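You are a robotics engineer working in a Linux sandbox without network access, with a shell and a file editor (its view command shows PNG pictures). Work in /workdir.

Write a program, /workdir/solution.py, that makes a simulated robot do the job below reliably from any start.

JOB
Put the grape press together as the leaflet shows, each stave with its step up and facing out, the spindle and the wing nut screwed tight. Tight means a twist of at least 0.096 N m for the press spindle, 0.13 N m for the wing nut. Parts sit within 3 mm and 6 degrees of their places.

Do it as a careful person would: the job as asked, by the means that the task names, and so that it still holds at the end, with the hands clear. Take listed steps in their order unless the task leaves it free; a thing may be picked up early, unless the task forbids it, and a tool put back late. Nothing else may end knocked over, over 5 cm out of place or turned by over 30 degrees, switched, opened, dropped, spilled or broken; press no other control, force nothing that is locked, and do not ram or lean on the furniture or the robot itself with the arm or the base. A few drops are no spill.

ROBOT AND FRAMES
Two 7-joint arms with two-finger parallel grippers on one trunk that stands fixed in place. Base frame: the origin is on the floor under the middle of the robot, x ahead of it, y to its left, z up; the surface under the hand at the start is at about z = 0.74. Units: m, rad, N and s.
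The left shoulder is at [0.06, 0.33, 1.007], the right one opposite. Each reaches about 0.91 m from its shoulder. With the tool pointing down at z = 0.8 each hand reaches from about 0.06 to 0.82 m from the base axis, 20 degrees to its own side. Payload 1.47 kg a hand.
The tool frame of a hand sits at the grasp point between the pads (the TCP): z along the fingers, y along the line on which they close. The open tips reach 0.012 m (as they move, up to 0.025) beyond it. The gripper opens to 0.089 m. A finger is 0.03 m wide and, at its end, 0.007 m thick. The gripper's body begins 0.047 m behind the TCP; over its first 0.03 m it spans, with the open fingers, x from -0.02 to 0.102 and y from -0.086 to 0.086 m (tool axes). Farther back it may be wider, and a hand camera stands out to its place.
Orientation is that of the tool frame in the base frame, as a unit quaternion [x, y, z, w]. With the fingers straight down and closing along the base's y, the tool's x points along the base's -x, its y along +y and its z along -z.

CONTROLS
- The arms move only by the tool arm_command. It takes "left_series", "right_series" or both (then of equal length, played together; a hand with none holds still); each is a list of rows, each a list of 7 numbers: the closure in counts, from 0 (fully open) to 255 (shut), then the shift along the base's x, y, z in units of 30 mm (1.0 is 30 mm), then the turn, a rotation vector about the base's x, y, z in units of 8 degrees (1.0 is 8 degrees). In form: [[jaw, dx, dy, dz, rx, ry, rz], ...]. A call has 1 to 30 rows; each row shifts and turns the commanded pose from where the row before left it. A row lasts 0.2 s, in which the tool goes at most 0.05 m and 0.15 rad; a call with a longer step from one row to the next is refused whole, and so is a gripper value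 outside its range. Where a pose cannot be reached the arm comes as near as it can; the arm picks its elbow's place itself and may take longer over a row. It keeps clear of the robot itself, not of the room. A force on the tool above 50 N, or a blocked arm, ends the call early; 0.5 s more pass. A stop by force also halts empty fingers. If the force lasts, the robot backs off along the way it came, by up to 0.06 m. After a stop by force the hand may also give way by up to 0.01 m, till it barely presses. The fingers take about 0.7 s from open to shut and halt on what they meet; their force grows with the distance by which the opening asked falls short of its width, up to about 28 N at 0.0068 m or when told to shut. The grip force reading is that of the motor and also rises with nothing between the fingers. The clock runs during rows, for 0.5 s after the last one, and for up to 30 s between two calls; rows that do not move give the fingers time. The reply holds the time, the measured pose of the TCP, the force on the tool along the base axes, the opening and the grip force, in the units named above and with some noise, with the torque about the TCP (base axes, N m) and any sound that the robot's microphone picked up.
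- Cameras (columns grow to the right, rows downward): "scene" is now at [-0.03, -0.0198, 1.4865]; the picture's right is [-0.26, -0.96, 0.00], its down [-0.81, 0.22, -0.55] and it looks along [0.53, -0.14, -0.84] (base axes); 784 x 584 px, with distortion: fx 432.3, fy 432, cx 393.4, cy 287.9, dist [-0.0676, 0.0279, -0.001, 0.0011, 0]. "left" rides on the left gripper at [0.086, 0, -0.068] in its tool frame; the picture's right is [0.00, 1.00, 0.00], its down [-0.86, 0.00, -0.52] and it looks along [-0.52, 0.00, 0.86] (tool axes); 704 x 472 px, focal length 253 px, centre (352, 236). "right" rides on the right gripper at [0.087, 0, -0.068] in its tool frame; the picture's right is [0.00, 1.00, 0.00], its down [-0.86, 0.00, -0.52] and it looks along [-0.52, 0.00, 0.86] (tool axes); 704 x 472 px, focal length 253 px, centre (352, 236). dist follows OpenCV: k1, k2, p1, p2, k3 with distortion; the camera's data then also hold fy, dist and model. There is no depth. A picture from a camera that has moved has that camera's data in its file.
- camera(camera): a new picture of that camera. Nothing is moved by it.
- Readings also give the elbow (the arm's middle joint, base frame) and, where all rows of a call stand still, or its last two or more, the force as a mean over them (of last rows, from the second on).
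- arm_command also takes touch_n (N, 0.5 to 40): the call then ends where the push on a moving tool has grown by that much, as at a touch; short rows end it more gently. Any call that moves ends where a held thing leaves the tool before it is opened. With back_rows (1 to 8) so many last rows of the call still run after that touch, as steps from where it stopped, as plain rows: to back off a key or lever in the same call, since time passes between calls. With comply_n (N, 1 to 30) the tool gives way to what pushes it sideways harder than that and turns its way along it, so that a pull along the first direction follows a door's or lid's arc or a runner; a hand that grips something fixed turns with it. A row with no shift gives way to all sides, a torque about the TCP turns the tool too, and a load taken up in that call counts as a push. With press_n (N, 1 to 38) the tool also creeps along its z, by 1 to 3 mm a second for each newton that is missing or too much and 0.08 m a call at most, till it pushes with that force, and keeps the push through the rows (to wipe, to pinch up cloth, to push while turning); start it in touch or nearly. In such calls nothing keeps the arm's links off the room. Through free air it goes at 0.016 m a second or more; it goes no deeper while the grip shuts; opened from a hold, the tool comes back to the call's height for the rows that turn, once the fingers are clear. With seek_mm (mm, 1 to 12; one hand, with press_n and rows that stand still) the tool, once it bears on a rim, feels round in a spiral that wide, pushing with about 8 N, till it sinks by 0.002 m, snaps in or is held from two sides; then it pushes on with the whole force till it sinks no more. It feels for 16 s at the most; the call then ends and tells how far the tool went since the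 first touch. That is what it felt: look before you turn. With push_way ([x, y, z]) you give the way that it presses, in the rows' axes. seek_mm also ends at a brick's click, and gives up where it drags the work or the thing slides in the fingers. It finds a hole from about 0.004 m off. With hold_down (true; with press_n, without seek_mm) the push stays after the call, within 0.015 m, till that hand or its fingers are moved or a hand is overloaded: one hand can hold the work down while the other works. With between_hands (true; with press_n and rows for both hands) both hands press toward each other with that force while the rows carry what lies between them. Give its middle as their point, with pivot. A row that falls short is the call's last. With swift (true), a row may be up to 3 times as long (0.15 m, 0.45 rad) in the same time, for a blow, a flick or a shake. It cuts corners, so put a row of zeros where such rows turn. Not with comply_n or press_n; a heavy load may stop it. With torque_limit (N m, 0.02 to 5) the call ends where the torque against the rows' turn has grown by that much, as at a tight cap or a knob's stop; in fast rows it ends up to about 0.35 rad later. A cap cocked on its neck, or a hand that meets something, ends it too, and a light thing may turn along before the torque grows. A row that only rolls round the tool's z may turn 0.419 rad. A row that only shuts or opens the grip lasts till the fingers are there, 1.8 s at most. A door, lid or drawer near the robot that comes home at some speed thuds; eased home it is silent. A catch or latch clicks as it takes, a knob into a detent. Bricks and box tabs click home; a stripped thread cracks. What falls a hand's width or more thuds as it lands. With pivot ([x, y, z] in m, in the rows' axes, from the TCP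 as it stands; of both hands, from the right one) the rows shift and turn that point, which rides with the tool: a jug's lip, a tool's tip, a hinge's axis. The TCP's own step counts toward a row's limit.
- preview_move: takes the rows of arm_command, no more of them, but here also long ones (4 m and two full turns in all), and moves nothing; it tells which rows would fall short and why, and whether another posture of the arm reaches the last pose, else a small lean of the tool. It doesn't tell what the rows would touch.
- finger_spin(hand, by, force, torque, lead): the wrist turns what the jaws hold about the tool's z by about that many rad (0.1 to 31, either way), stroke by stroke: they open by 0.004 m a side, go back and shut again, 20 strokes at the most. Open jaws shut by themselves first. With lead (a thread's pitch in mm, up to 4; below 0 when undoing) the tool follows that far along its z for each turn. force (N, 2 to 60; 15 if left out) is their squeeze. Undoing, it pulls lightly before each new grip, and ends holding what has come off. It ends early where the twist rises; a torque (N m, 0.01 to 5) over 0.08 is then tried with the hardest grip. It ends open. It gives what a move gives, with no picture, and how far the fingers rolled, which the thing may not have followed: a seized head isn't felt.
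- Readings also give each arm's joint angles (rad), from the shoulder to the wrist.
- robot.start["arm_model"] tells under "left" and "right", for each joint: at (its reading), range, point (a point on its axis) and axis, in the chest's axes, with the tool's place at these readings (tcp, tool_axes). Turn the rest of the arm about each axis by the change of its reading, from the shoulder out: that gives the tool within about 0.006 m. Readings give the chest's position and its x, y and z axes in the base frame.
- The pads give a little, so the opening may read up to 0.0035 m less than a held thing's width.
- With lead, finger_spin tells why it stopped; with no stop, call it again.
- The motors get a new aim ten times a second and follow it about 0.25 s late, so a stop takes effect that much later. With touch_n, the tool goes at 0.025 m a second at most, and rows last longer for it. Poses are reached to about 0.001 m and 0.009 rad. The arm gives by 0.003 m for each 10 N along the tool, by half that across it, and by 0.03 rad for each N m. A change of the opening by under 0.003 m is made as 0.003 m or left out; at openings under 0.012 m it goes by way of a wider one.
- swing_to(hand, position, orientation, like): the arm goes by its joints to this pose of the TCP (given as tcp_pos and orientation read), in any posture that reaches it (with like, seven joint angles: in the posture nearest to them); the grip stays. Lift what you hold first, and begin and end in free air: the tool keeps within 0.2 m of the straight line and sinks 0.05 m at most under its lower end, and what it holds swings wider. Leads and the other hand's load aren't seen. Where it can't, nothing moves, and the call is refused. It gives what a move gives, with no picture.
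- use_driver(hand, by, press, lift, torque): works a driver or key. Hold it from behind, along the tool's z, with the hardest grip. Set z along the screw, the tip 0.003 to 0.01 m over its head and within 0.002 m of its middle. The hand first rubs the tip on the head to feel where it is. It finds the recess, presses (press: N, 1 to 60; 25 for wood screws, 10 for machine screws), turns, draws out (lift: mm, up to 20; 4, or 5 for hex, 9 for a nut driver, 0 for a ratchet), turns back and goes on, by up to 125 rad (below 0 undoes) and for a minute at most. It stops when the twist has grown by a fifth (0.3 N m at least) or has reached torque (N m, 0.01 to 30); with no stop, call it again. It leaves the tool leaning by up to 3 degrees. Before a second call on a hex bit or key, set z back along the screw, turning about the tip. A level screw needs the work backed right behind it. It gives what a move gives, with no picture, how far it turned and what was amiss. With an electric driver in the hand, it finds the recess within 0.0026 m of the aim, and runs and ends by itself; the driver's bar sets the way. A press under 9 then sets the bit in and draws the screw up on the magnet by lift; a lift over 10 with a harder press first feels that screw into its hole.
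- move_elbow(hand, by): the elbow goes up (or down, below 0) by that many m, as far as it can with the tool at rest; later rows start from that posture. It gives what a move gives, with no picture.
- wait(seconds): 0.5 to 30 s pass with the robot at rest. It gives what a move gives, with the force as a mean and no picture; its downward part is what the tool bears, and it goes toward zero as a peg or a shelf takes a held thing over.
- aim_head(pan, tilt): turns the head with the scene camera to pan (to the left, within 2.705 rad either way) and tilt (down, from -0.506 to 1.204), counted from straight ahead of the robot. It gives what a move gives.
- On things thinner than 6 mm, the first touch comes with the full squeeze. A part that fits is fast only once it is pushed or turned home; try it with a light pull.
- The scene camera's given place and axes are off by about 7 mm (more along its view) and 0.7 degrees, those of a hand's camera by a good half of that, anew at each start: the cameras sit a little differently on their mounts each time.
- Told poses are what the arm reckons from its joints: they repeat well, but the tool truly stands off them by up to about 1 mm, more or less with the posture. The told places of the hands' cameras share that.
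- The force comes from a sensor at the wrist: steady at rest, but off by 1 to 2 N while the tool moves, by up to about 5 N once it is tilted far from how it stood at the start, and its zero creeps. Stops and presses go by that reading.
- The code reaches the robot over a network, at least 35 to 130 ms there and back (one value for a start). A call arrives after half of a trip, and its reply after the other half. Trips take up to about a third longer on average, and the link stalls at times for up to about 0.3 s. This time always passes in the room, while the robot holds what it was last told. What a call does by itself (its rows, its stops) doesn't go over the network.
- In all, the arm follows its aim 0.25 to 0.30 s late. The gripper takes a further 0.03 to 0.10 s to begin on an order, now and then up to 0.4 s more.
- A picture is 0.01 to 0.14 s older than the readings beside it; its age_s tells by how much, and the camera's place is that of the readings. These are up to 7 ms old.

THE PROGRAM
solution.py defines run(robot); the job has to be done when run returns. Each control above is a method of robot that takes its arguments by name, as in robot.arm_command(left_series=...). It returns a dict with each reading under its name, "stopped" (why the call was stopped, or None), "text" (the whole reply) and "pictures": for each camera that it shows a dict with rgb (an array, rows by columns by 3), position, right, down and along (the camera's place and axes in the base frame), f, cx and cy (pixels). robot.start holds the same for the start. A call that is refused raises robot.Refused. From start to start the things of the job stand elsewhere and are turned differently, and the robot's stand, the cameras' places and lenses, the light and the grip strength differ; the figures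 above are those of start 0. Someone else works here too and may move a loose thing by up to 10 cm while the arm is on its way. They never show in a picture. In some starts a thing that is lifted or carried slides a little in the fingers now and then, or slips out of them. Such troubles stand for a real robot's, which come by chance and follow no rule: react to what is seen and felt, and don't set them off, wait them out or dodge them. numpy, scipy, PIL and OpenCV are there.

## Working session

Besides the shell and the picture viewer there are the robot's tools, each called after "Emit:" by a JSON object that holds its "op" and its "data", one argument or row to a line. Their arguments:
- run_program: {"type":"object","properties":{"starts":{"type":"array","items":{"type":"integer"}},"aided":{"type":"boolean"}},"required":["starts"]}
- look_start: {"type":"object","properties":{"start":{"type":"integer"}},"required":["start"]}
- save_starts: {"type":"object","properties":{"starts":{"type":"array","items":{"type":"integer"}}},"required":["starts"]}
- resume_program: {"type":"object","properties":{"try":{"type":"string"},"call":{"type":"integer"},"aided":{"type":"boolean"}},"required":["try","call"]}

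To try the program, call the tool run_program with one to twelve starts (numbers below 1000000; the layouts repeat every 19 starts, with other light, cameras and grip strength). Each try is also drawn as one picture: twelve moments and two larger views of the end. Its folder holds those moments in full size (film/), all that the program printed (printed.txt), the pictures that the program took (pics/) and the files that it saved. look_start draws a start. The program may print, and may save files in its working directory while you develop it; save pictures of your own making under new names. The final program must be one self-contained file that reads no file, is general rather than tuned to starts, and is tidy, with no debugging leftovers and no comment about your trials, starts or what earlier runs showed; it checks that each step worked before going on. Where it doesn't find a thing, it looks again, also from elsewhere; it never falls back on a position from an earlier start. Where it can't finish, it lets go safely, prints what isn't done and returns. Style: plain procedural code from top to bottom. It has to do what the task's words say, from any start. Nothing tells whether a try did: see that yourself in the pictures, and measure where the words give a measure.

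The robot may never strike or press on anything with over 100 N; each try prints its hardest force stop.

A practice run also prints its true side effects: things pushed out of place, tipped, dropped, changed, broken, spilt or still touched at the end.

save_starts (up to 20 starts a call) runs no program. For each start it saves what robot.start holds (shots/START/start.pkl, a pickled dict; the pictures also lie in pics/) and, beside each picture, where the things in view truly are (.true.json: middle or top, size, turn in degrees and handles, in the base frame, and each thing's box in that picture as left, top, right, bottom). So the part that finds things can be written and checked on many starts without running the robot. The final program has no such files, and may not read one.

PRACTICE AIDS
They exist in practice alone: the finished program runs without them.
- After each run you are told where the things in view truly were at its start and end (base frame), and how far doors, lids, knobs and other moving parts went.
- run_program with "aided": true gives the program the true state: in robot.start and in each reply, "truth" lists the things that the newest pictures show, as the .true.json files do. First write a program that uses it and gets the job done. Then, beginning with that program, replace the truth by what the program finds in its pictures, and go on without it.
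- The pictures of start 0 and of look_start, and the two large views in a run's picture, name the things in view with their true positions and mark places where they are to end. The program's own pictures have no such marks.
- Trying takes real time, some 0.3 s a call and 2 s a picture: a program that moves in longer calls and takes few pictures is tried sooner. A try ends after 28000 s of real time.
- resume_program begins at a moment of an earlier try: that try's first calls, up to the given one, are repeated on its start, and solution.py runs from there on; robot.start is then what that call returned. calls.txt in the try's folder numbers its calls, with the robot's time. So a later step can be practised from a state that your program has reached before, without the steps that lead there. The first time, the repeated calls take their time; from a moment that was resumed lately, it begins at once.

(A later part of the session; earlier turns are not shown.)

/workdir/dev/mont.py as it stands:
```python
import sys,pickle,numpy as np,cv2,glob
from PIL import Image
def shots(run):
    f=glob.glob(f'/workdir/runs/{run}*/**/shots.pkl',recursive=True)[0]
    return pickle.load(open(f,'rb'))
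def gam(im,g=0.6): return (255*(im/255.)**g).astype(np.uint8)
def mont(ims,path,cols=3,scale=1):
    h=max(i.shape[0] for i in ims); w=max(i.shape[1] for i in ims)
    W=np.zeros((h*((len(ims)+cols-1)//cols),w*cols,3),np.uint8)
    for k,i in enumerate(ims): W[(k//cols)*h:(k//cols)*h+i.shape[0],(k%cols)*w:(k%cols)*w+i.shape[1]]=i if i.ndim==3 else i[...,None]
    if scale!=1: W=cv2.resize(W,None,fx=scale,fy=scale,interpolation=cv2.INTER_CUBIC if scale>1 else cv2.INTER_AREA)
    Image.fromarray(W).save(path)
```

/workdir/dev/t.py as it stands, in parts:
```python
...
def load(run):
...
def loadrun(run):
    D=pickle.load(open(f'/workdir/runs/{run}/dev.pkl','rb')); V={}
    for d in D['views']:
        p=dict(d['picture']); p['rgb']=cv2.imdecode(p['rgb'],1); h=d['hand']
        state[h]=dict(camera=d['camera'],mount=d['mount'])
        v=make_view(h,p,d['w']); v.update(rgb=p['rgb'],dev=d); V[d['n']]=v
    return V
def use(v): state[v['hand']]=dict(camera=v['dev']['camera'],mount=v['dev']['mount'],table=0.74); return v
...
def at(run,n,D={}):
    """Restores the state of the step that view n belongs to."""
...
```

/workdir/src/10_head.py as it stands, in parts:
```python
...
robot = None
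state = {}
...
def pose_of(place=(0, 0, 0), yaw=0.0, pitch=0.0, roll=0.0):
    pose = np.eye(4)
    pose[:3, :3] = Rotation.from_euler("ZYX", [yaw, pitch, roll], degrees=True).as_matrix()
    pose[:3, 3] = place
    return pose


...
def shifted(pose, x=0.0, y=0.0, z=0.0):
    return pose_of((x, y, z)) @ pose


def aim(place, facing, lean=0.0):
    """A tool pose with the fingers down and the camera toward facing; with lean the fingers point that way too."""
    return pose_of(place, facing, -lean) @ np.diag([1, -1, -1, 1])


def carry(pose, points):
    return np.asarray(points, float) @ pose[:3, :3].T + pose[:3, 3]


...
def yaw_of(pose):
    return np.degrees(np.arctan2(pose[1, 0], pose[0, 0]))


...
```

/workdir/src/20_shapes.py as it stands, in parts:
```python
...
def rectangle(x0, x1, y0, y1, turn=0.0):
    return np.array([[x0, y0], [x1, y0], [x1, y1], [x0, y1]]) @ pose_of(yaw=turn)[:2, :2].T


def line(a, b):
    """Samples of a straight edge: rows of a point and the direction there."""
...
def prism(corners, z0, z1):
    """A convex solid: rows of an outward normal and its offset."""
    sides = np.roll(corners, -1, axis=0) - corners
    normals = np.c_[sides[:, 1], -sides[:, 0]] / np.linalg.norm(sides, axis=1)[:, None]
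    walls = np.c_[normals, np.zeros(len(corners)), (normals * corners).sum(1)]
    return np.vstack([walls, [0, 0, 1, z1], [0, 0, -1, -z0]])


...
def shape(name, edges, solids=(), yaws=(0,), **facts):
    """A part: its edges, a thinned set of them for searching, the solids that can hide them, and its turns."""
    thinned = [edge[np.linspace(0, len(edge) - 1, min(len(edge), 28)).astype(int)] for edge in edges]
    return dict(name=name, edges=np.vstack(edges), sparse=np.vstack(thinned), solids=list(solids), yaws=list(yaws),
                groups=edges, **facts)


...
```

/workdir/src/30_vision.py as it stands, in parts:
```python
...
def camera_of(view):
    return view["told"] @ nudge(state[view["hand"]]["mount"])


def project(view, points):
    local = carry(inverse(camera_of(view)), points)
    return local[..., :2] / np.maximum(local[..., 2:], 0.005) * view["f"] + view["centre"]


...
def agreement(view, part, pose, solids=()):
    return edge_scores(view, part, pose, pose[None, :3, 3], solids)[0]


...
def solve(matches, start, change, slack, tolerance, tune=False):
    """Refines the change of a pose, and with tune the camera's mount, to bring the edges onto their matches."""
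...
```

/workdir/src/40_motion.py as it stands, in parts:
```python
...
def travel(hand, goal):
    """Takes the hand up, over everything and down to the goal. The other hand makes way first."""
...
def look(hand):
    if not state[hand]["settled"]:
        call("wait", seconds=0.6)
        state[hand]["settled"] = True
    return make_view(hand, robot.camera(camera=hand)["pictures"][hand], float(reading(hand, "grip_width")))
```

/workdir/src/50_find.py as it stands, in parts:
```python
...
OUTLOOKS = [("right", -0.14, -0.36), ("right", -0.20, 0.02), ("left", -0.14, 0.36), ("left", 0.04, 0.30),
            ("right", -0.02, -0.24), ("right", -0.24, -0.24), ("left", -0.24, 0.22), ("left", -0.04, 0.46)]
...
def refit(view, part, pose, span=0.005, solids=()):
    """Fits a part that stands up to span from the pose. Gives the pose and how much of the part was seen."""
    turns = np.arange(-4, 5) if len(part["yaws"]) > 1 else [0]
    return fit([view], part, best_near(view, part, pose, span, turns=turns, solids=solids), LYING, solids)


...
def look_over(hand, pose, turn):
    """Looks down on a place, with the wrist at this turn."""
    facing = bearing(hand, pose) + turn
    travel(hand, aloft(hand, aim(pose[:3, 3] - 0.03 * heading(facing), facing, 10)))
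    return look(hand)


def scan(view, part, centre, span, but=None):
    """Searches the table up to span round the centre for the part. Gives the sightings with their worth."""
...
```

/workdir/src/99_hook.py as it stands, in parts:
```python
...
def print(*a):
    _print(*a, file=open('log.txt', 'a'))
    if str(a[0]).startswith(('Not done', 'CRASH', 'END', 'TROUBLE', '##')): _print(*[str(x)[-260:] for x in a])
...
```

View /workdir/pics/m.png

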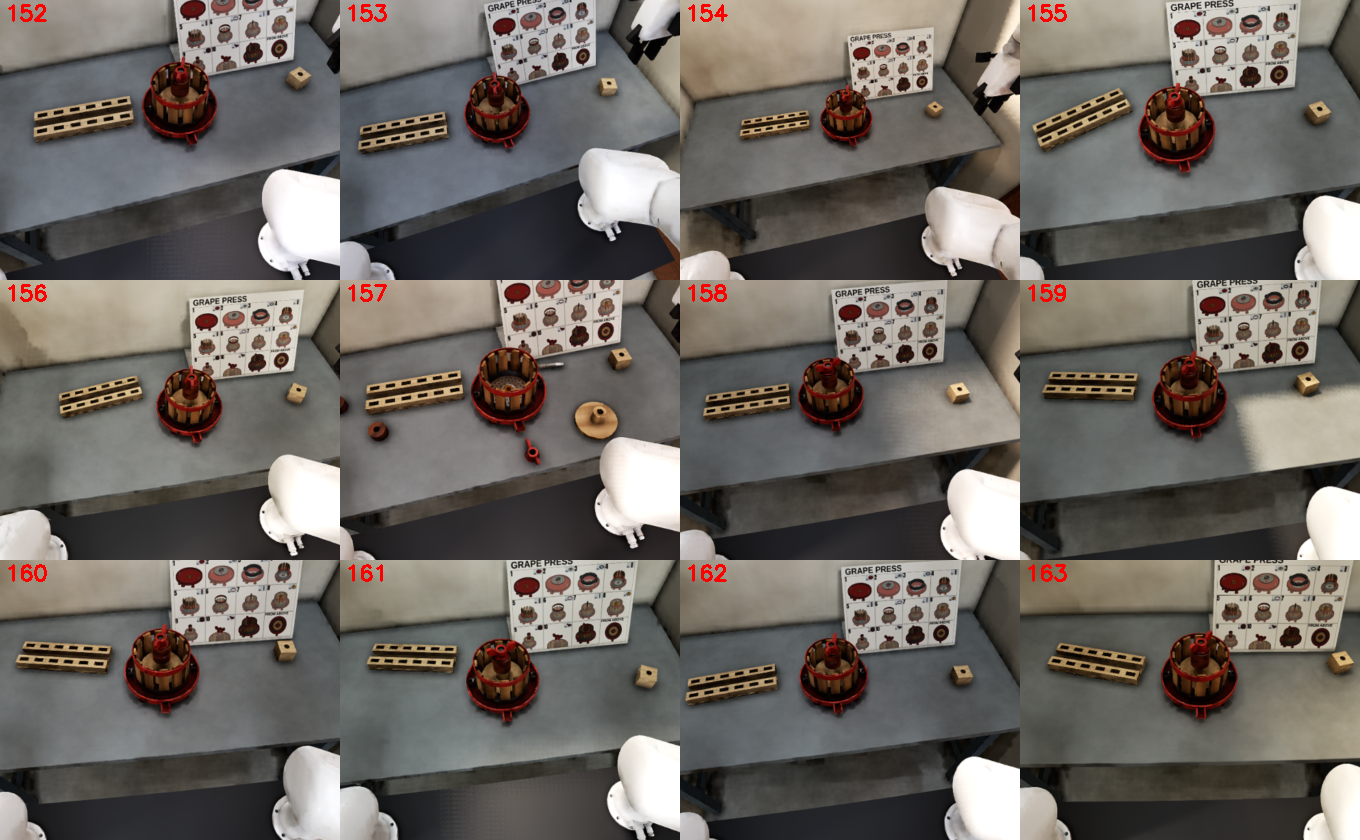

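```bash
cd /workdir; for f in runs/0[2-3]*/log.txt; do grep -B2 "slipped out" $f | grep -v "^--" | grep -v "Not done" | cut -c1-150 | sed "s|^|$(echo $f | cut -d/ -f2) |" | awk 'NR%3!=0 {printf "%s %s %s %s %s %s %s %s %s\n",$1,$2,$3,$4,$5,$6,$7,$8,$9; next}{print "    ",$4,$5,$6}' ; done 2>/dev/null | head -90
```

```text
020_start57 c566 1014 r grasp/set_jaws [540.9 -614.1 892.6|94.6 t0.2]
020_start57 c567 1015 r grasp/rise [540.9 -614.2 929.3|94.6 t0.3]
     the spindle slipped
021_start81 TROUBLE c399 the thread of the spindle didn't
021_start81 c400 775 r free_hand/travel [462.6 -140.8 1013.9|-15.1 t0.1]
     the spindle slipped
021_start82 TROUBLE c388 the thread of the spindle didn't
021_start82 c389 722 r free_hand/travel [562.7 -39.2 1021.6|-14.9 t0.1]
     the spindle slipped
021_start83 TROUBLE c885 the thread of the wing nut
021_start83 c886 1689 r free_hand/travel [562.6 -89.8 989.1|-23.5 t0.5]
     the wing nut
021_start86 TROUBLE c424 the thread of the spindle didn't
021_start86 c425 795 r free_hand/travel [562.2 -38.9 1018.2|-15.4 t0.5]
     the spindle slipped
022_start21 c510 964 l grasp/rise [420.2 104.4 792.7|-93.0 t0.4]
022_start21 c511 966 l bring/travel [420.6 105.0 953.7|-92.9 t0.4]
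     the top hoop
022_start21 c680 1310 r grasp/rise [399.2 -50.9 791.7|150.1 t0.1]
022_start21 c681 1312 r bring/travel [398.7 -51.1 911.7|150.2 t0.1]
     the wing nut
022_start90 c453 870 r bring/travel [425.0 -488.8 1065.2|84.7 t0.1]
022_start90 c454 872 r travel/swing [494.2 -203.8 1067.1|142.3 t0.7]
     the spindle slipped
022_start94 c543 1014 l grasp/rise [377.0 176.8 794.6|-87.6 t0.1]
022_start94 c544 1016 l bring/travel [377.5 177.1 954.0|-87.6 t0.2]
     the top hoop
023_start76 c140 241 r grasp/rise [469.9 -440.1 788.4|90.1 t0.3]
023_start76 c141 243 r experiment/toss [470.0 -440.5 932.5|90.1 t0.3]
     the pocket hoop
025_start100 TROUBLE c73 the drain disc is stuck 
025_start100 c74 118 r free_hand/travel [335.0 -630.6 948.6|74.6 t0.1]
     the drain disc
027_start123 TROUBLE c548 the right arm was stopped on
027_start123 c549 1039 r travel/swing [311.3 -249.3 1018.5|77.1 t0.1]
     the pressing plate
027_start123 c638 1211 l grasp/rise [250.8 98.4 793.4|-121.4 t0.1]
027_start123 c639 1212 l bring/travel [250.2 98.7 963.2|-121.4 t0.3]
     the wing nut
027_start124 c521 959 r bring/travel [526.2 -478.0 1042.6|89.0 t0.2]
027_start124 c522 961 r travel/swing [562.1 -40.8 1043.8|164.5 t0.6]
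     the spindle slipped
027_start127 c489 946 l grasp/rise [266.8 128.6 793.6|-73.7 t0.2]
027_start127 c490 948 l bring/travel [266.7 128.0 955.2|-73.7 t0.4]
     the top hoop
030_start135 c688 1280 l grasp/rise [804.3 226.1 795.3|-15.1 t31.9]
030_start135 c689 1281 l bring/travel [805.0 225.9 887.0|-15.1 t32.1]
     the block slipped
030_start137 c119 220 r grasp/rise [427.1 -426.7 788.8|118.8 t0.0]
030_start137 c120 221 r bring/travel [426.7 -426.0 921.9|118.7 t0.1]
     the pocket hoop
030_start137 c693 1336 r grasp/set_jaws [272.4 -58.5 773.0|56.6 t0.2]
030_start137 c694 1338 r grasp/rise [272.2 -58.0 793.2|56.6 t0.2]
     the wing nut
030_start138 c543 1046 l grasp/rise [432.5 267.4 795.6|-58.3 t22.0]
030_start138 c544 1048 l bring/travel [431.8 267.4 908.1|-58.3 t21.6]
     the block slipped
031_start155 c587 1128 r grasp/set_jaws [299.0 -29.8 773.7|65.8 t0.1]
031_start155 c588 1130 r grasp/rise [299.1 -30.3 793.7|65.8 t0.1]
     the wing nut
031_start157 c449 842 r bring/travel [516.4 -542.0 1056.1|89.7 t0.3]
031_start157 c450 843 r travel/swing [536.6 -362.3 1056.3|121.7 t0.9]
     the spindle slipped
031_start161 c101 180 r grasp/rise [423.1 -339.9 790.1|121.3 t0.2]
031_start161 c102 182 r bring/travel [423.0 -339.5 888.4|121.3 t0.1]
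     the pocket hoop
031_start161 c467 867 l grasp/rise [358.1 188.7 793.6|-90.6 t0.3]
031_start161 c468 868 l bring/travel [357.5 188.3 883.2|-90.6 t0.1]
     the top hoop
```

```bash
cd /workdir; cat dev/x_drop2.py; cat dev/x_plate2.py; cat dev/final.py; cat dev/t33.py; ls dev | tr '\n' ' '
```

```text
def slip(hand, height):
    """opens the jaws a little during the lift"""
    n = int(height / 0.027); w = state[hand]['load']['part']['width'] + 0.005
    jaw = int(255 * (1 - w / FULL_OPENING))
    series = [[255 if i < n - 1 else jaw, 0, 0, 0.9, 0, 0, 0] for i in range(n + 1)] + [[jaw] + [0] * 6] * 5
    state[hand]['load'] = None
    call('arm_command', **{hand + '_series': series})
    state[hand].update(aim=tool(hand), jaw=0)
    play(hand, [np.zeros(6)] * 3)

def two_views(hand, centre):
    for turn in (55, -55):
        facing = bearing(hand, centre) + turn
        travel(hand, aim([*centre[:2, 3], 0.97] - 0.04 * heading(facing), facing, 18))
        print('## VIEW', look(hand)['n']) if turn < 0 else look(hand)

def experiment():
    P = state['press']
    for part in (NUT, BLOCK, PLATE, DISC, POCKET_HOOP, TOP_HOOP):
        for h in (0.11, 0.14, 0.085):
            try:
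                hand, thing = fetch(part, seats_at(0.06))
            except Trouble:
                break
            old = thing['pose']; slip(hand, h)
            view = look(hand); s = scan(view, part, old, 0.13, but=thing)
            print('##', part['name'], h, 'moved %.0f worth %.2f' % (apart(s[0][1], old) * 1000, s[0][0]) if s else 'LOST')
            if not s:
                two_views(hand, old); forget(thing); break
            thing['pose'] = s[0][1]
    try:
        hand, stand = fetch(STAND, seats_at(0.06), SPINDLE, pose_of((0, 0, 0.007)), 0.04)
        slip(hand, 0.085); two_views(hand, stand['pose'])
        for k in range(2):
            rack = find(state['rack'])
            hand, slot, grip = stave_ways([(slot, rack["pose"] @ SLOTS[slot]) for slot in state["slots"]], 0)[0]
            sight(hand, rack, rack["pose"] @ SLOTS[slot] @ grip, 0.026)
            grasp(hand, STAVE, rack["pose"] @ SLOTS[slot], grip, 0.0204); empty_slot(rack, slot)
            slip(hand, 0.085); two_views(hand, rack['pose'] @ SLOTS[slot])
    except Trouble:
        pass
pocket = lambda angle: pose_of((0, 0, 0.04), angle) @ pose_of((0.074, 0, 0))

def truth(tag, hand):
    r = robot.camera(camera=hand); DEV['calls'] += 1
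    print('##', tag, [(t['name'][:14], t['centre'], t['tilt']) for t in r['truth'] if any(k in t['name'] for k in ('plate', 'base', 'pocket'))])
_let_go = let_go
def let_go(hand):
    load = state[hand]['load']
    way = state['press'][:3, 0]
    if load and load['part'] is POCKET_HOOP:
        move(hand, shifted(state[hand]['aim'], *(-0.001 * way)), step=0.001); print('## hoop F', reading(hand, 'wrist_force'))
    if load and load['part'] is PLATE:
        move(hand, shifted(state[hand]['aim'], *(0.003 * way)), step=0.0005, touch_n=2.5); print('## plate F', reading(hand, 'wrist_force'))
    _let_go(hand)
    if load and load['part'] in (PLATE, BLOCK) if False else load and load['part']['name'] in ('pressing plate', 'block') or not load: truth(load['part']['name'] if load else 'screwed', hand)
STEPS[:] = [s for s in STEPS if 'staves' not in s[0] and 'top hoop' not in s[0]]
import glob
s=''.join(open(f).read() for f in sorted(glob.glob('/workdir/src/[1-8]*.py')))
a="yaws=list(yaws),\n                groups=edges, **facts)"
assert a in s
s=s.replace(a,"yaws=list(yaws),\n                **facts)")
open('/workdir/solution.py','w').write(s)
exec(open('/workdir/dev/t.py').read())
V=loadrun('027_start123'); ns=[645,649,652,655,658,665]
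lie=pose_of((-0.012,0,0.0208*np.sin(np.radians(116))),pitch=116)@pose_of(yaw=90)
core=shape('n',[moved(lie,e) for e in (ring(0.0208,0),ring(0.0088,0),NUT['groups'][3])],moved_solids(lie,[cylinder(0.0142,0,0.0252),cylinder(0.0208,0,0.0023)]),yaws=range(0,360,10))
ims=[];pts=[]
for n in ns:
    v=use(V[n]); P=[pose_of((0.43,0.10,0.74),y) for y in core['yaws']]; pl=grid(np.array([0.43,0.1,0.74]),0.04,0.002)
    s,w=search(v,core,P,pl); b=s.argmax(); p,q=fit([v],core,pose_of(pl[b],core['yaws'][w[b]]),[0.005,0.005,0.001,0.02,0.05,0.1])
    print(n,v['hand'],p[:3,3]*1000,yaw_of(p),Rotation.from_matrix(p[:3,:3]).as_euler('ZYX',degrees=True),q,s.max())
    # rectify onto the upper wing face
    N=p@lie; side=np.sign(N[2,1]); xs,zs=np.meshgrid(np.arange(-450,450)*1e-4,np.arange(450,-50,-1)*1e-4)
    px=project(v,carry(N,np.stack([xs,0*xs+side*0.0037,zs],-1))).astype(np.float32)
    im=cv2.remap(gam(v['rgb'],0.6),px[...,0],px[...,1],cv2.INTER_CUBIC)
    for g in range(0,900,100): cv2.line(im,(g+50,0),(g+50,500),(0,255,0),1)
    for g in range(50,500,100): cv2.line(im,(0,g),(900,g),(0,255,0),1)
    ims.append(im)
cv2.imwrite('/workdir/pics/m.png',np.vstack([np.hstack([ims[1],ims[2]]),np.hstack([ims[3],ims[4]])])[...,::-1])
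ba.py cal.pkl cam.py e1.py e10.py e11.py e2.py e3.py e4.py e5.py e6.py e7.py e8.py e9.py ends.py final.py found.pkl lib0.py m0.pkl meas.py mont.py rack.pkl resume.py sub.py t.py t1.py t10.py t11.py t12.py t13.py t14.py t15.py t16.py t17.py t18.py t19.py t2.py t20.py t21.py t22.py t23.py t24.py t25.py t26.py t27.py t28.py t29.py t3.py t30.py t31.py t32.py t33.py t4.py t5.py t6.py t7.py t8.py t9.py x1.py x_drop1.py x_drop2.py x_plate.py x_plate2.py x_swing.py 
```

```bash
cd /workdir; grep -h "SET spindle" runs/030*/log.txt runs/031*/log.txt | awk '{print $NF}' | tr -d ']' | tr '\n' ' '; echo; ls runs/031_start157 runs/031_start157/film; python3 - <<'E'
import cv2,glob,numpy as np
ims=[]
for r in ('022_start90','027_start124','031_start157'):
    f=sorted(glob.glob(f'/workdir/runs/{r}/film/*'))
    print(f[-3:])
    im=cv2.imread(f[-1]); print(im.shape); ims.append(cv2.resize(im,(660,int(660*im.shape[0]/im.shape[1]))))
cv2.imwrite('/workdir/pics/m.png',np.hstack(ims))
E
```

```text
0.7 1.2  1.3 1.3 0.6 0.7 1. 1.3 1.1 1.1 2.8 0.8 0.5 1.1 0.6 0.8 0.5  0.5 0.6 1.4 1.5 
runs/031_start157:
calls.txt
dev.pkl
film
film.png
log.txt
pics
printed.txt
solution.py

runs/031_start157/film:
00_0s.png
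01_37s.png
02_61s.png
03_109s.png
04_153s.png
05_223s.png
06_279s.png
07_395s.png
08_546s.png
09_712s.png
10_793s.png
11_914s.png
['/workdir/runs/022_start90/film/09_652s.png', '/workdir/runs/022_start90/film/10_850s.png', '/workdir/runs/022_start90/film/11_938s.png']
(400, 640, 3)
['/workdir/runs/027_start124/film/09_796s.png', '/workdir/runs/027_start124/film/10_888s.png', '/workdir/runs/027_start124/film/11_1024s.png']
(400, 640, 3)
['/workdir/runs/031_start157/film/09_712s.png', '/workdir/runs/031_start157/film/10_793s.png', '/workdir/runs/031_start157/film/11_914s.png']
(400, 640, 3)
```

View /workdir/pics/m.png

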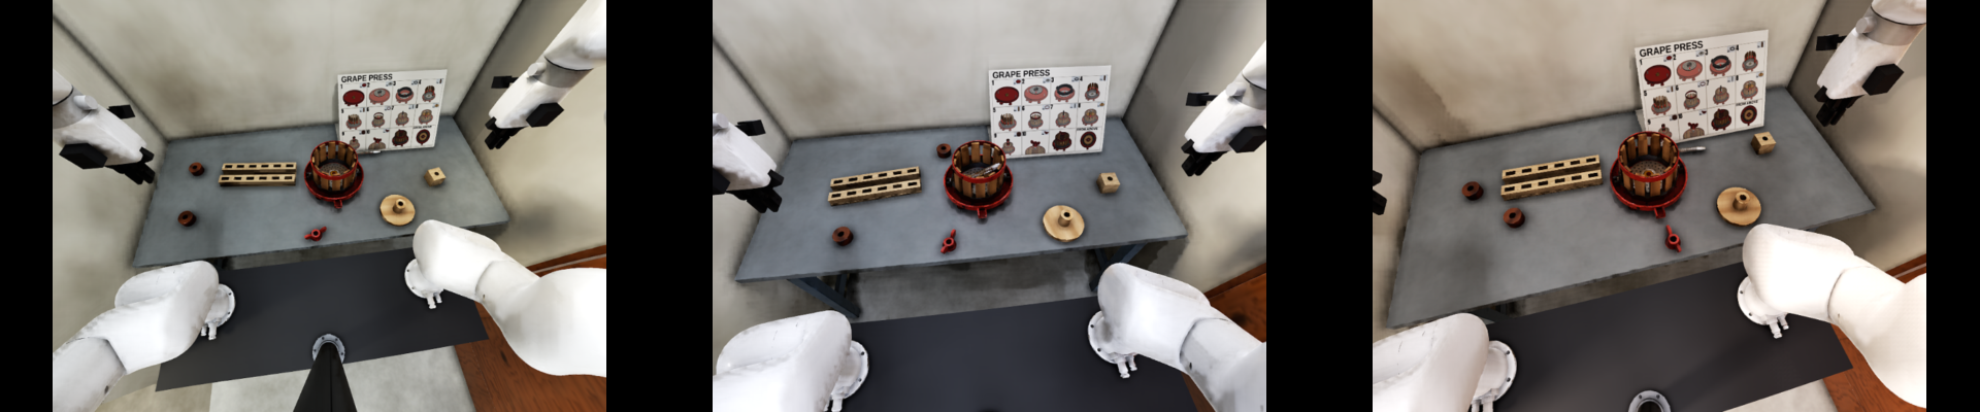

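```bash
cd /workdir; cat dev/resume.py; cat dev/sub.py; sed -n 448,456p runs/031_start157/calls.txt | cut -c1-200; python3 - <<'E'
import pickle
s=pickle.load(open('/workdir/shots/0/start.pkl','rb')) if __import__('os').path.exists('/workdir/shots/0/start.pkl') else None
print(s['arm_model']['right'])
E
python3 - <<'E'
import json,glob
for k in range(19):
    fs=glob.glob(f'/workdir/shots/{k}/pics/*scene*.true.json')
    if not fs: continue
    T=json.load(open(fs[0])); T=T if isinstance(T,list) else T.get('things',T)
    if k==0: print([t['name'] for t in T])
    b=[t for t in T if 'base' in t['name']][0]
    print(k,[(t['name'],[round(a-c,3) for a,c in zip(t['centre'],b['centre'])],t.get('size'),t.get('turn',t.get('yaw'))) for t in T if 'leaf' in t['name'] or 'stand' in t['name'] or 'holder' in t['name']])
E
```

```text
import sys,pickle,glob,base64,zlib
run,key=sys.argv[1:3]
D=pickle.load(open(f'/workdir/runs/{run}/dev.pkl','rb'))
k=[k for k in D['snaps'] if (key.startswith('c') and key[1:].isdigit() and k[0]==int(key[1:])) or key in k[2]][0]; blob=D['snaps'][k]
s=''.join(open(f).read() for f in sorted(glob.glob('/workdir/src/*.py')))
s=s.replace('#RESUME',f'RESUME = ({k[0]}, {k[1]}, {base64.b64encode(zlib.compress(blob)).decode()!r})')
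if len(sys.argv)>3: s+=open(sys.argv[3]).read()
open('/workdir/solution.py','w').write(s); print(run,k)
def sub(f,*pairs):
    f='/workdir/src/'+f; s=open(f).read()
    for a,b in pairs:
        if isinstance(a,tuple):
            i=s.index(a[0]); j=s.index(a[1],i) if a[1] else len(s); s=s[:i]+b+s[j:]
        else:
            assert a in s,(f,a)
            s=s.replace(a,b)
    open(f,'w').write(s)
448 839.8 s arm_command
449 841.7 s arm_command
450 843.1 s swing_to
451 845.3 s arm_command
452 846.9 s arm_command
453 848.3 s swing_to
454 849.7 s arm_command
455 851.3 s arm_command
456 851.5 s camera
{'at': [1.29294, -0.7388, -0.75363, 2.23228, -0.48171, 1.5043, -2.41972], 'range': [[-3.05433, 3.05433], [-2.02458, 2.05949], [-3.05433, 3.05433], [-0.05236, 3.15905], [-3.05433, 3.05433], [-1.65806, 3.10669], [-3.05433, 3.05433]], 'point': [[0.06, -0.33, 0.0], [0.06, -0.33, 0.0], [0.0059, -0.5197, 0.2166], [0.0482, -0.5024, 0.2424], [0.3319, -0.3006, 0.2881], [0.3319, -0.3006, 0.2881], [0.3891, -0.2506, 0.1911]], 'axis': [[0.0, 0.0, 1.0], [-0.9616, 0.2743, 0.0], [-0.1847, -0.6476, 0.7393], [-0.5624, 0.6865, 0.4608], [0.7494, 0.6587, -0.0667], [-0.6603, 0.751, -0.0017], [0.0008, -0.0015, -1.0]], 'slides': [False, False, False, False, False, False, False], 'tcp': [0.3892, -0.2508, 0.0413], 'tool_axes': [[-1.0, 0.0007, -0.0008], [0.0007, 1.0, -0.0015], [0.0008, -0.0015, -1.0]]}
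['press base', 'drain disc', 'pocket hoop', 'oak stave', 'oak stave', 'oak stave', 'oak stave', 'oak stave', 'oak stave', 'oak stave', 'oak stave', 'oak stave', 'oak stave', 'oak stave', 'oak stave', 'top hoop']
0 []
1 []
2 []
3 []
4 []
5 []
6 []
7 []
8 []
9 []
10 []
11 []
12 []
13 []
14 []
15 []
16 []
17 []
18 []
```

```bash
cd /workdir; cat > dev/x_fall1.py <<'E'

def experiment():
    P = state['press']
    for hand, x, y in OUTLOOKS[:2] + OUTLOOKS[4:5]:
        place = P[:3, 3] + [x, y, 0.31]
        ahead = max(0, 0.37 - place[0])
        travel(hand, aim(place + [ahead, 0, 0], 0, 25 - 140 * ahead))
        print('## VIEW', look(hand)['n'])
    for turn in (0, 70, -70):
        print('## VIEW', look_over('right', shifted(P, 0.1, -0.16), turn)['n'])
    r = robot.camera(camera='scene')
E
python3 dev/resume.py 031_start157 c452 dev/x_fall1.py
```

```text
031_start157 (452, 16, '16 the spindle ')
```

Emit:
{"op": "resume_program", "data": {
  "try": "031_start157",
  "call": 452
}}

```text
start 157: the program ran to its end; ended at 874 s after 21 calls; force stops 0; side effects: none; picture: runs/032_start157/film.png
truly, at the start (base frame, m): press base middle [0.449, -0.14, 0.774], turned -90.0 degrees; drain disc middle [0.335, -0.63, 0.748], turned -147.0 degrees; pocket hoop middle [0.495, -0.39, 0.751], turned -90.0 degrees; oak stave middle [0.532, 0.268, 0.798], turned -92.0 degrees; oak stave middle [0.53, 0.218, 0.798], turned -92.0 degrees; oak stave middle [0.528, 0.168, 0.798], turned -92.0 degrees; oak stave middle [0.526, 0.118, 0.798], turned -92.0 degrees; oak stave middle [0.524, 0.068, 0.798], turned -92.0 degrees; oak stave middle [0.521, 0.018, 0.798], turned -92.0 degrees; oak stave middle [0.592, 0.266, 0.798], turned -92.0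 degrees; oak stave middle [0.59, 0.216, 0.798], turned -92.0 degrees; oak stave middle [0.588, 0.166, 0.798], turned -92.0 degrees; oak stave middle [0.586, 0.116, 0.798], turned -92.0 degrees; oak stave middle [0.584, 0.066, 0.798], turned -92.0 degrees; oak stave middle [0.581, 0.016, 0.798], turned -92.0 degrees; top hoop middle [0.324, 0.099, 0.75], turned 169.0 degrees
truly, at the end (base frame, m): press base middle [0.449, -0.14, 0.774], turned -90.0 degrees; drain disc middle [0.462, -0.14, 0.788], turned -52.0 degrees; pocket hoop middle [0.462, -0.139, 0.791], turned -90.0 degrees; oak stave middle [0.398, -0.176, 0.832], turned -60.0 degrees; oak stave middle [0.462, -0.065, 0.832], turned 180.0 degrees; oak stave middle [0.5, -0.076, 0.832], turned 150.0 degrees; oak stave middle [0.536, -0.14, 0.832], turned 90.0 degrees; oak stave middle [0.499, -0.204, 0.832], turned 30.0 degrees; oak stave middle [0.461, -0.214, 0.832], turned 0.0 degrees; oak stave middle [0.426, -0.075, 0.832], turned -150.0 degrees; oak stave middle [0.399, -0.102, 0.833], turned -121.0 degrees; oak stave middle [0.389, -0.139, 0.832], turned -90.0 degrees; oak stave middle [0.424, -0.203, 0.832], turned -30.0 degrees; oak stave middle [0.526, -0.103, 0.832], turned 120.0 degrees; oak stave middle [0.526, -0.177, 0.833], turned 60.0 degrees; top hoop middle [0.462, -0.14, 0.877], turned 92.0 degrees
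## VIEW 455
## VIEW 458
## VIEW 461
## VIEW 464
## VIEW 467
## VIEW 470
END calls 472 cpu 0
```

```bash
cd /workdir; cat > dev/t34.py <<'E'
exec(open('/workdir/dev/t.py').read())
import sys
V=loadrun(sys.argv[1]); ns=[int(a) for a in sys.argv[2:]] or list(V)[-6:]
ims=[gam(V[n]['rgb'],0.7) for n in ns]
for im,n in zip(ims,ns): cv2.putText(im,str(n),(5,20),0,0.7,(255,0,0),2)
while len(ims)%2: ims.append(ims[0]*0)
cv2.imwrite('/workdir/pics/m.png',np.vstack([np.hstack(ims[i:i+2]) for i in range(0,len(ims),2)])[...,::-1])
E
python3 dev/t34.py 032_start157
```

```text
(no output)
```

View /workdir/pics/m.png

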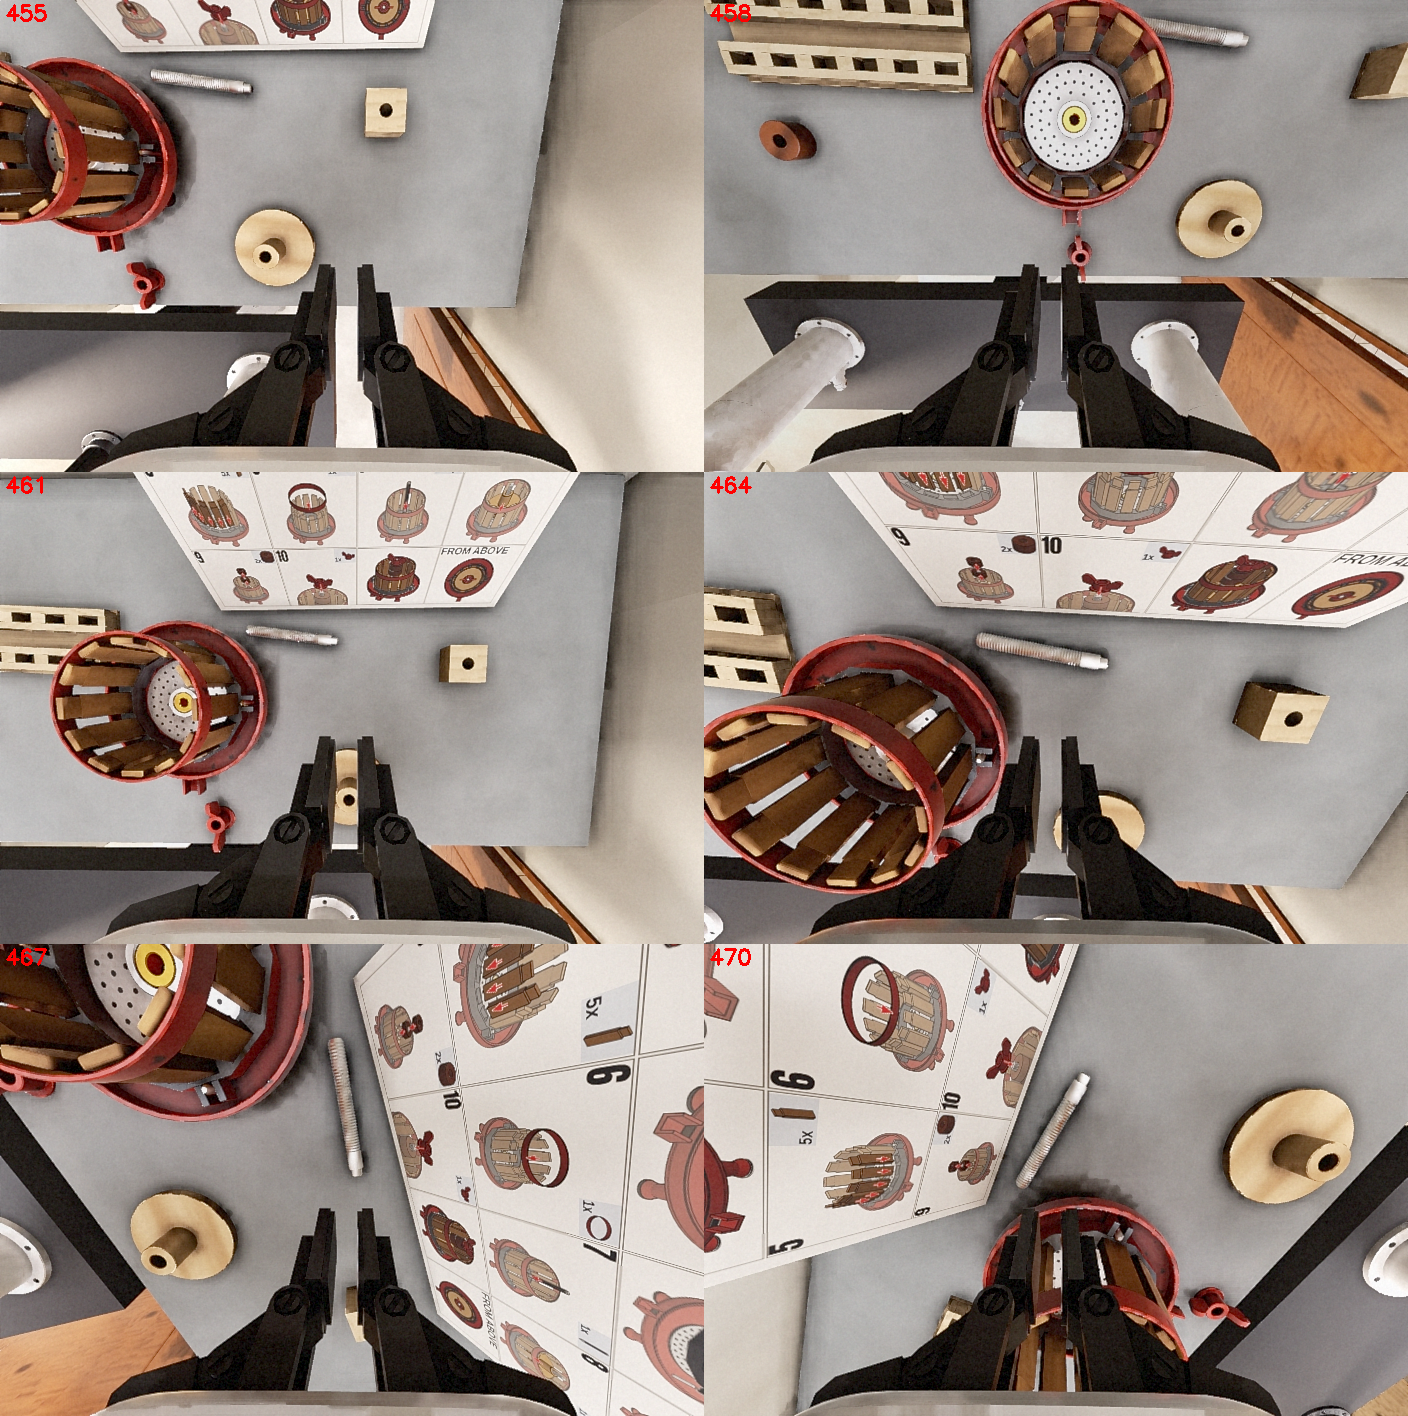

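```bash
cd /workdir; cat > dev/t35.py <<'E'
exec(open('/workdir/dev/t.py').read())
V=loadrun('032_start157')
def hit(v,px,z):
    c=camera_of(v); d=c[:3,:3]@np.r_[(np.array(px)-v['centre'])/v['f'],1]; return c[:3,3]+d*(z-c[2,3])/d[2]
def tri(items):
    A=np.zeros((3,3));b=np.zeros(3)
    for v,px in items:
        c=camera_of(use(v)); d=c[:3,:3]@np.r_[(np.array(px)-v['centre'])/v['f'],1]; d/=np.linalg.norm(d); M=np.eye(3)-np.outer(d,d); A+=M;b+=M@c[:3,3]
    return np.linalg.solve(A,b)
v=use(V[464]); top=hit(v,(977-704,639-472),0.748); foot=hit(v,(1108-704,662-472),0.748); print(top*1e3,foot*1e3,np.linalg.norm(top-foot))
v=use(V[461]); print('leaflet',hit(v,(221,609-472),0.74)*1e3,hit(v,(495,606-472),0.74)*1e3)
print('6 label',tri([(V[467],(608,1074-944)),(V[470],(790-704,1081-944))])*1e3)
print('10 label',tri([(V[467],(453,1101-944)),(V[470],(952-704,1096-944)),(V[464],(1051-704,545-472))])*1e3)
P=pose_of(foot,np.degrees(np.arctan2(*(top-foot)[1::-1]))); ims=[]
for n in V:
    v=use(V[n]); xs,ys=np.meshgrid(np.arange(-100,900)*2e-4,np.arange(100,-100,-1)*2e-4)
    px=project(v,carry(P,np.stack([xs,ys,0*xs],-1))).astype(np.float32)
    im=cv2.remap(v['rgb'],px[...,0],px[...,1],cv2.INTER_CUBIC)
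    for g in range(100,1000,50): cv2.line(im,(g,0),(g,30),(0,255,0),1)
    for g in (60,140): cv2.line(im,(0,g),(80,g),(0,255,0),1); cv2.line(im,(830,g),(1000,g),(0,255,0),1)
    ims.append(im)
cv2.imwrite('/workdir/pics/m.png',np.vstack(ims)[...,::-1])
E
python3 dev/t35.py
```

```text
[ 570.44 -215.71  748.  ] [ 555.19 -356.52  748.  ] 0.14163470874021586
leaflet [ 603.96 -172.49  740.  ] [ 608.23 -600.35  740.  ]
6 label [ 686.95 -288.24  899.48]
10 label [ 646.56 -293.26  816.84]
```

View /workdir/pics/m.png

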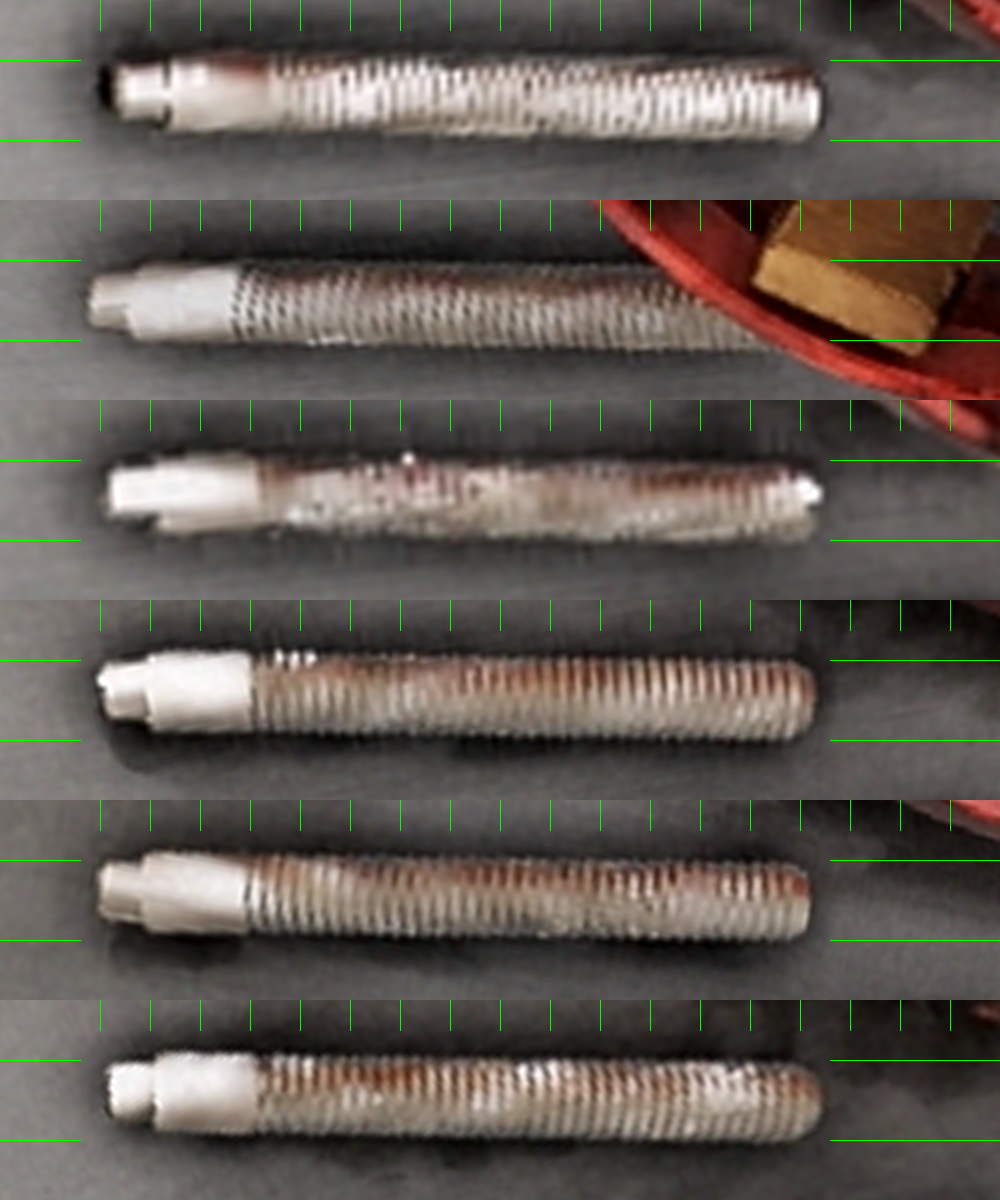

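```bash
cd /workdir
cat > dev/t36.py <<'E'
exec(open('/workdir/dev/t.py').read())
def mk(thread=True):
    e=[line([-0.06, y, 0.008], [0.068, y, 0.008]) for y in (0.008, -0.008)]
    e+=[np.vstack([line([-0.07, y, 0.008], [-0.06, y, 0.008]) for y in (0.006, -0.006)]+[line([x, -0.006, z], [x, 0.006, z]) for x, z in ((-0.07, 0.008),(-0.04,0.015), (0.07, 0.008))])]
    if thread: e+=[np.vstack([line([x, -0.004, 0.0155], [x, 0.004, 0.0155]) for x in (-0.035,-0.02,0.0,0.02,0.04,0.052,0.058,0.064)])]
    return shape('fallen spindle',e,yaws=range(0,360,3),bulk=prism(rectangle(-0.07,0.07,-0.008,0.008),0,0.016))
V=loadrun('032_start157'); 
for thread in (False,True):
  F=mk(thread)
  for n in V:
    at('032_start157',n); v=use(V[n]); true=pose_of((0.5628,-0.286,0.74),83.8)
    out=[]
    for t in (0,180):
        p,q=refit(v,F,true@pose_of(yaw=t),0.006); out.append('%s %.1f q%.2f a%.2f'%((p[:2,3]*1e3),yaw_of(p),q,agreement(v,F,p)))
    t=time.time(); s=scan(v,F,v['tool'],0.42) if n<462 else scan(v,F,true,0.03)
    print(thread,n,out,[('%.2f'%w,p[:2,3]*1e3,round(yaw_of(p))) for w,p in s],'%.1fs'%(time.time()-t))
E
python3 dev/t36.py
```

```text
Traceback (most recent call last):
  File "/workdir/dev/t36.py", line 11, in <module>
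    at('032_start157',n); v=use(V[n]); true=pose_of((0.5628,-0.286,0.74),83.8)
    ~~^^^^^^^^^^^^^^^^^^
  File "<string>", line 97, in at
ValueError: max() iterable argument is empty
```

```bash
cd /workdir; sed -i "s/at('032_start157',n)/at('031_start157',453)/" dev/t36.py; python3 dev/t36.py
```

```text
False 455 ['[ 561.79 -283.74] 82.9 q0.80 a0.68', '[ 561.8 -283.6] -97.0 q0.80 a0.66'] [('1.57', array([ 209.1 , -335.31]), -90)] 9.3s
False 458 ['[ 563.23 -288.54] 82.8 q0.81 a0.60', '[ 563.03 -290.18] -97.2 q0.83 a0.51'] [('1.70', array([ 211.59, -243.43]), 90), ('1.68', array([212.02,  58.51]), -90), ('1.61', array([ 212.04, -266.08]), -89)] 7.3s
False 461 ['[ 561.86 -284.97] 82.2 q0.70 a0.65', '[ 562.26 -284.55] -97.4 q0.67 a0.65'] [] 9.1s
False 464 ['[ 561.73 -286.33] 83.0 q0.97 a0.86', '[ 561.96 -284.66] -97.0 q0.89 a0.74'] [('1.84', array([ 561.73, -286.31]), 83), ('1.47', array([ 565.5 , -256.77]), -97), ('1.44', array([ 559.7 , -302.68]), -97)] 0.1s
False 467 ['[ 562.   -286.53] 83.1 q0.92 a0.76', '[ 561.99 -286.82] -97.0 q0.88 a0.72'] [('1.59', array([ 561.98, -286.85]), -97), ('1.42', array([ 560.08, -302.37]), -97), ('1.35', array([ 565.54, -256.67]), -97)] 0.1s
False 470 ['[ 562.24 -284.95] 82.9 q0.91 a0.85', '[ 562.26 -284.82] -97.1 q0.91 a0.81'] [('1.72', array([ 562.28, -284.77]), -97), ('1.49', array([ 560.27, -301.21]), -97), ('1.42', array([ 565.81, -256.22]), -97)] 0.1s
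True 455 ['[ 561.79 -283.78] 82.9 q0.82 a0.42', '[ 561.8  -283.59] -97.1 q0.78 a0.40'] [] 11.8s
True 458 ['[ 563.22 -288.36] 82.8 q0.84 a0.40', '[ 563.17 -289.05] -97.2 q0.80 a0.35'] [] 9.4s
True 461 ['[ 561.85 -284.82] 82.1 q0.68 a0.42', '[ 562.25 -284.48] -97.5 q0.63 a0.40'] [] 12.4s
True 464 ['[ 561.74 -286.27] 82.9 q0.95 a0.67', '[ 561.78 -286.07] -97.0 q0.85 a0.57'] [('1.62', array([ 561.74, -286.27]), 83), ('1.30', array([ 559.72, -302.61]), -97), ('1.28', array([ 565.52, -256.42]), -97)] 0.1s
True 467 ['[ 562.   -286.45] 83.1 q0.89 a0.58', '[ 562.06 -286.25] -96.9 q0.81 a0.52'] [('1.44', array([ 562.04, -286.11]), 83)] 0.1s
True 470 ['[ 562.26 -284.88] 83.0 q0.87 a0.63', '[ 562.33 -284.44] -97.1 q0.86 a0.59'] [('1.54', array([ 562.31, -284.5 ]), 83), ('1.41', array([ 560.9 , -295.91]), -97)] 0.1s
```

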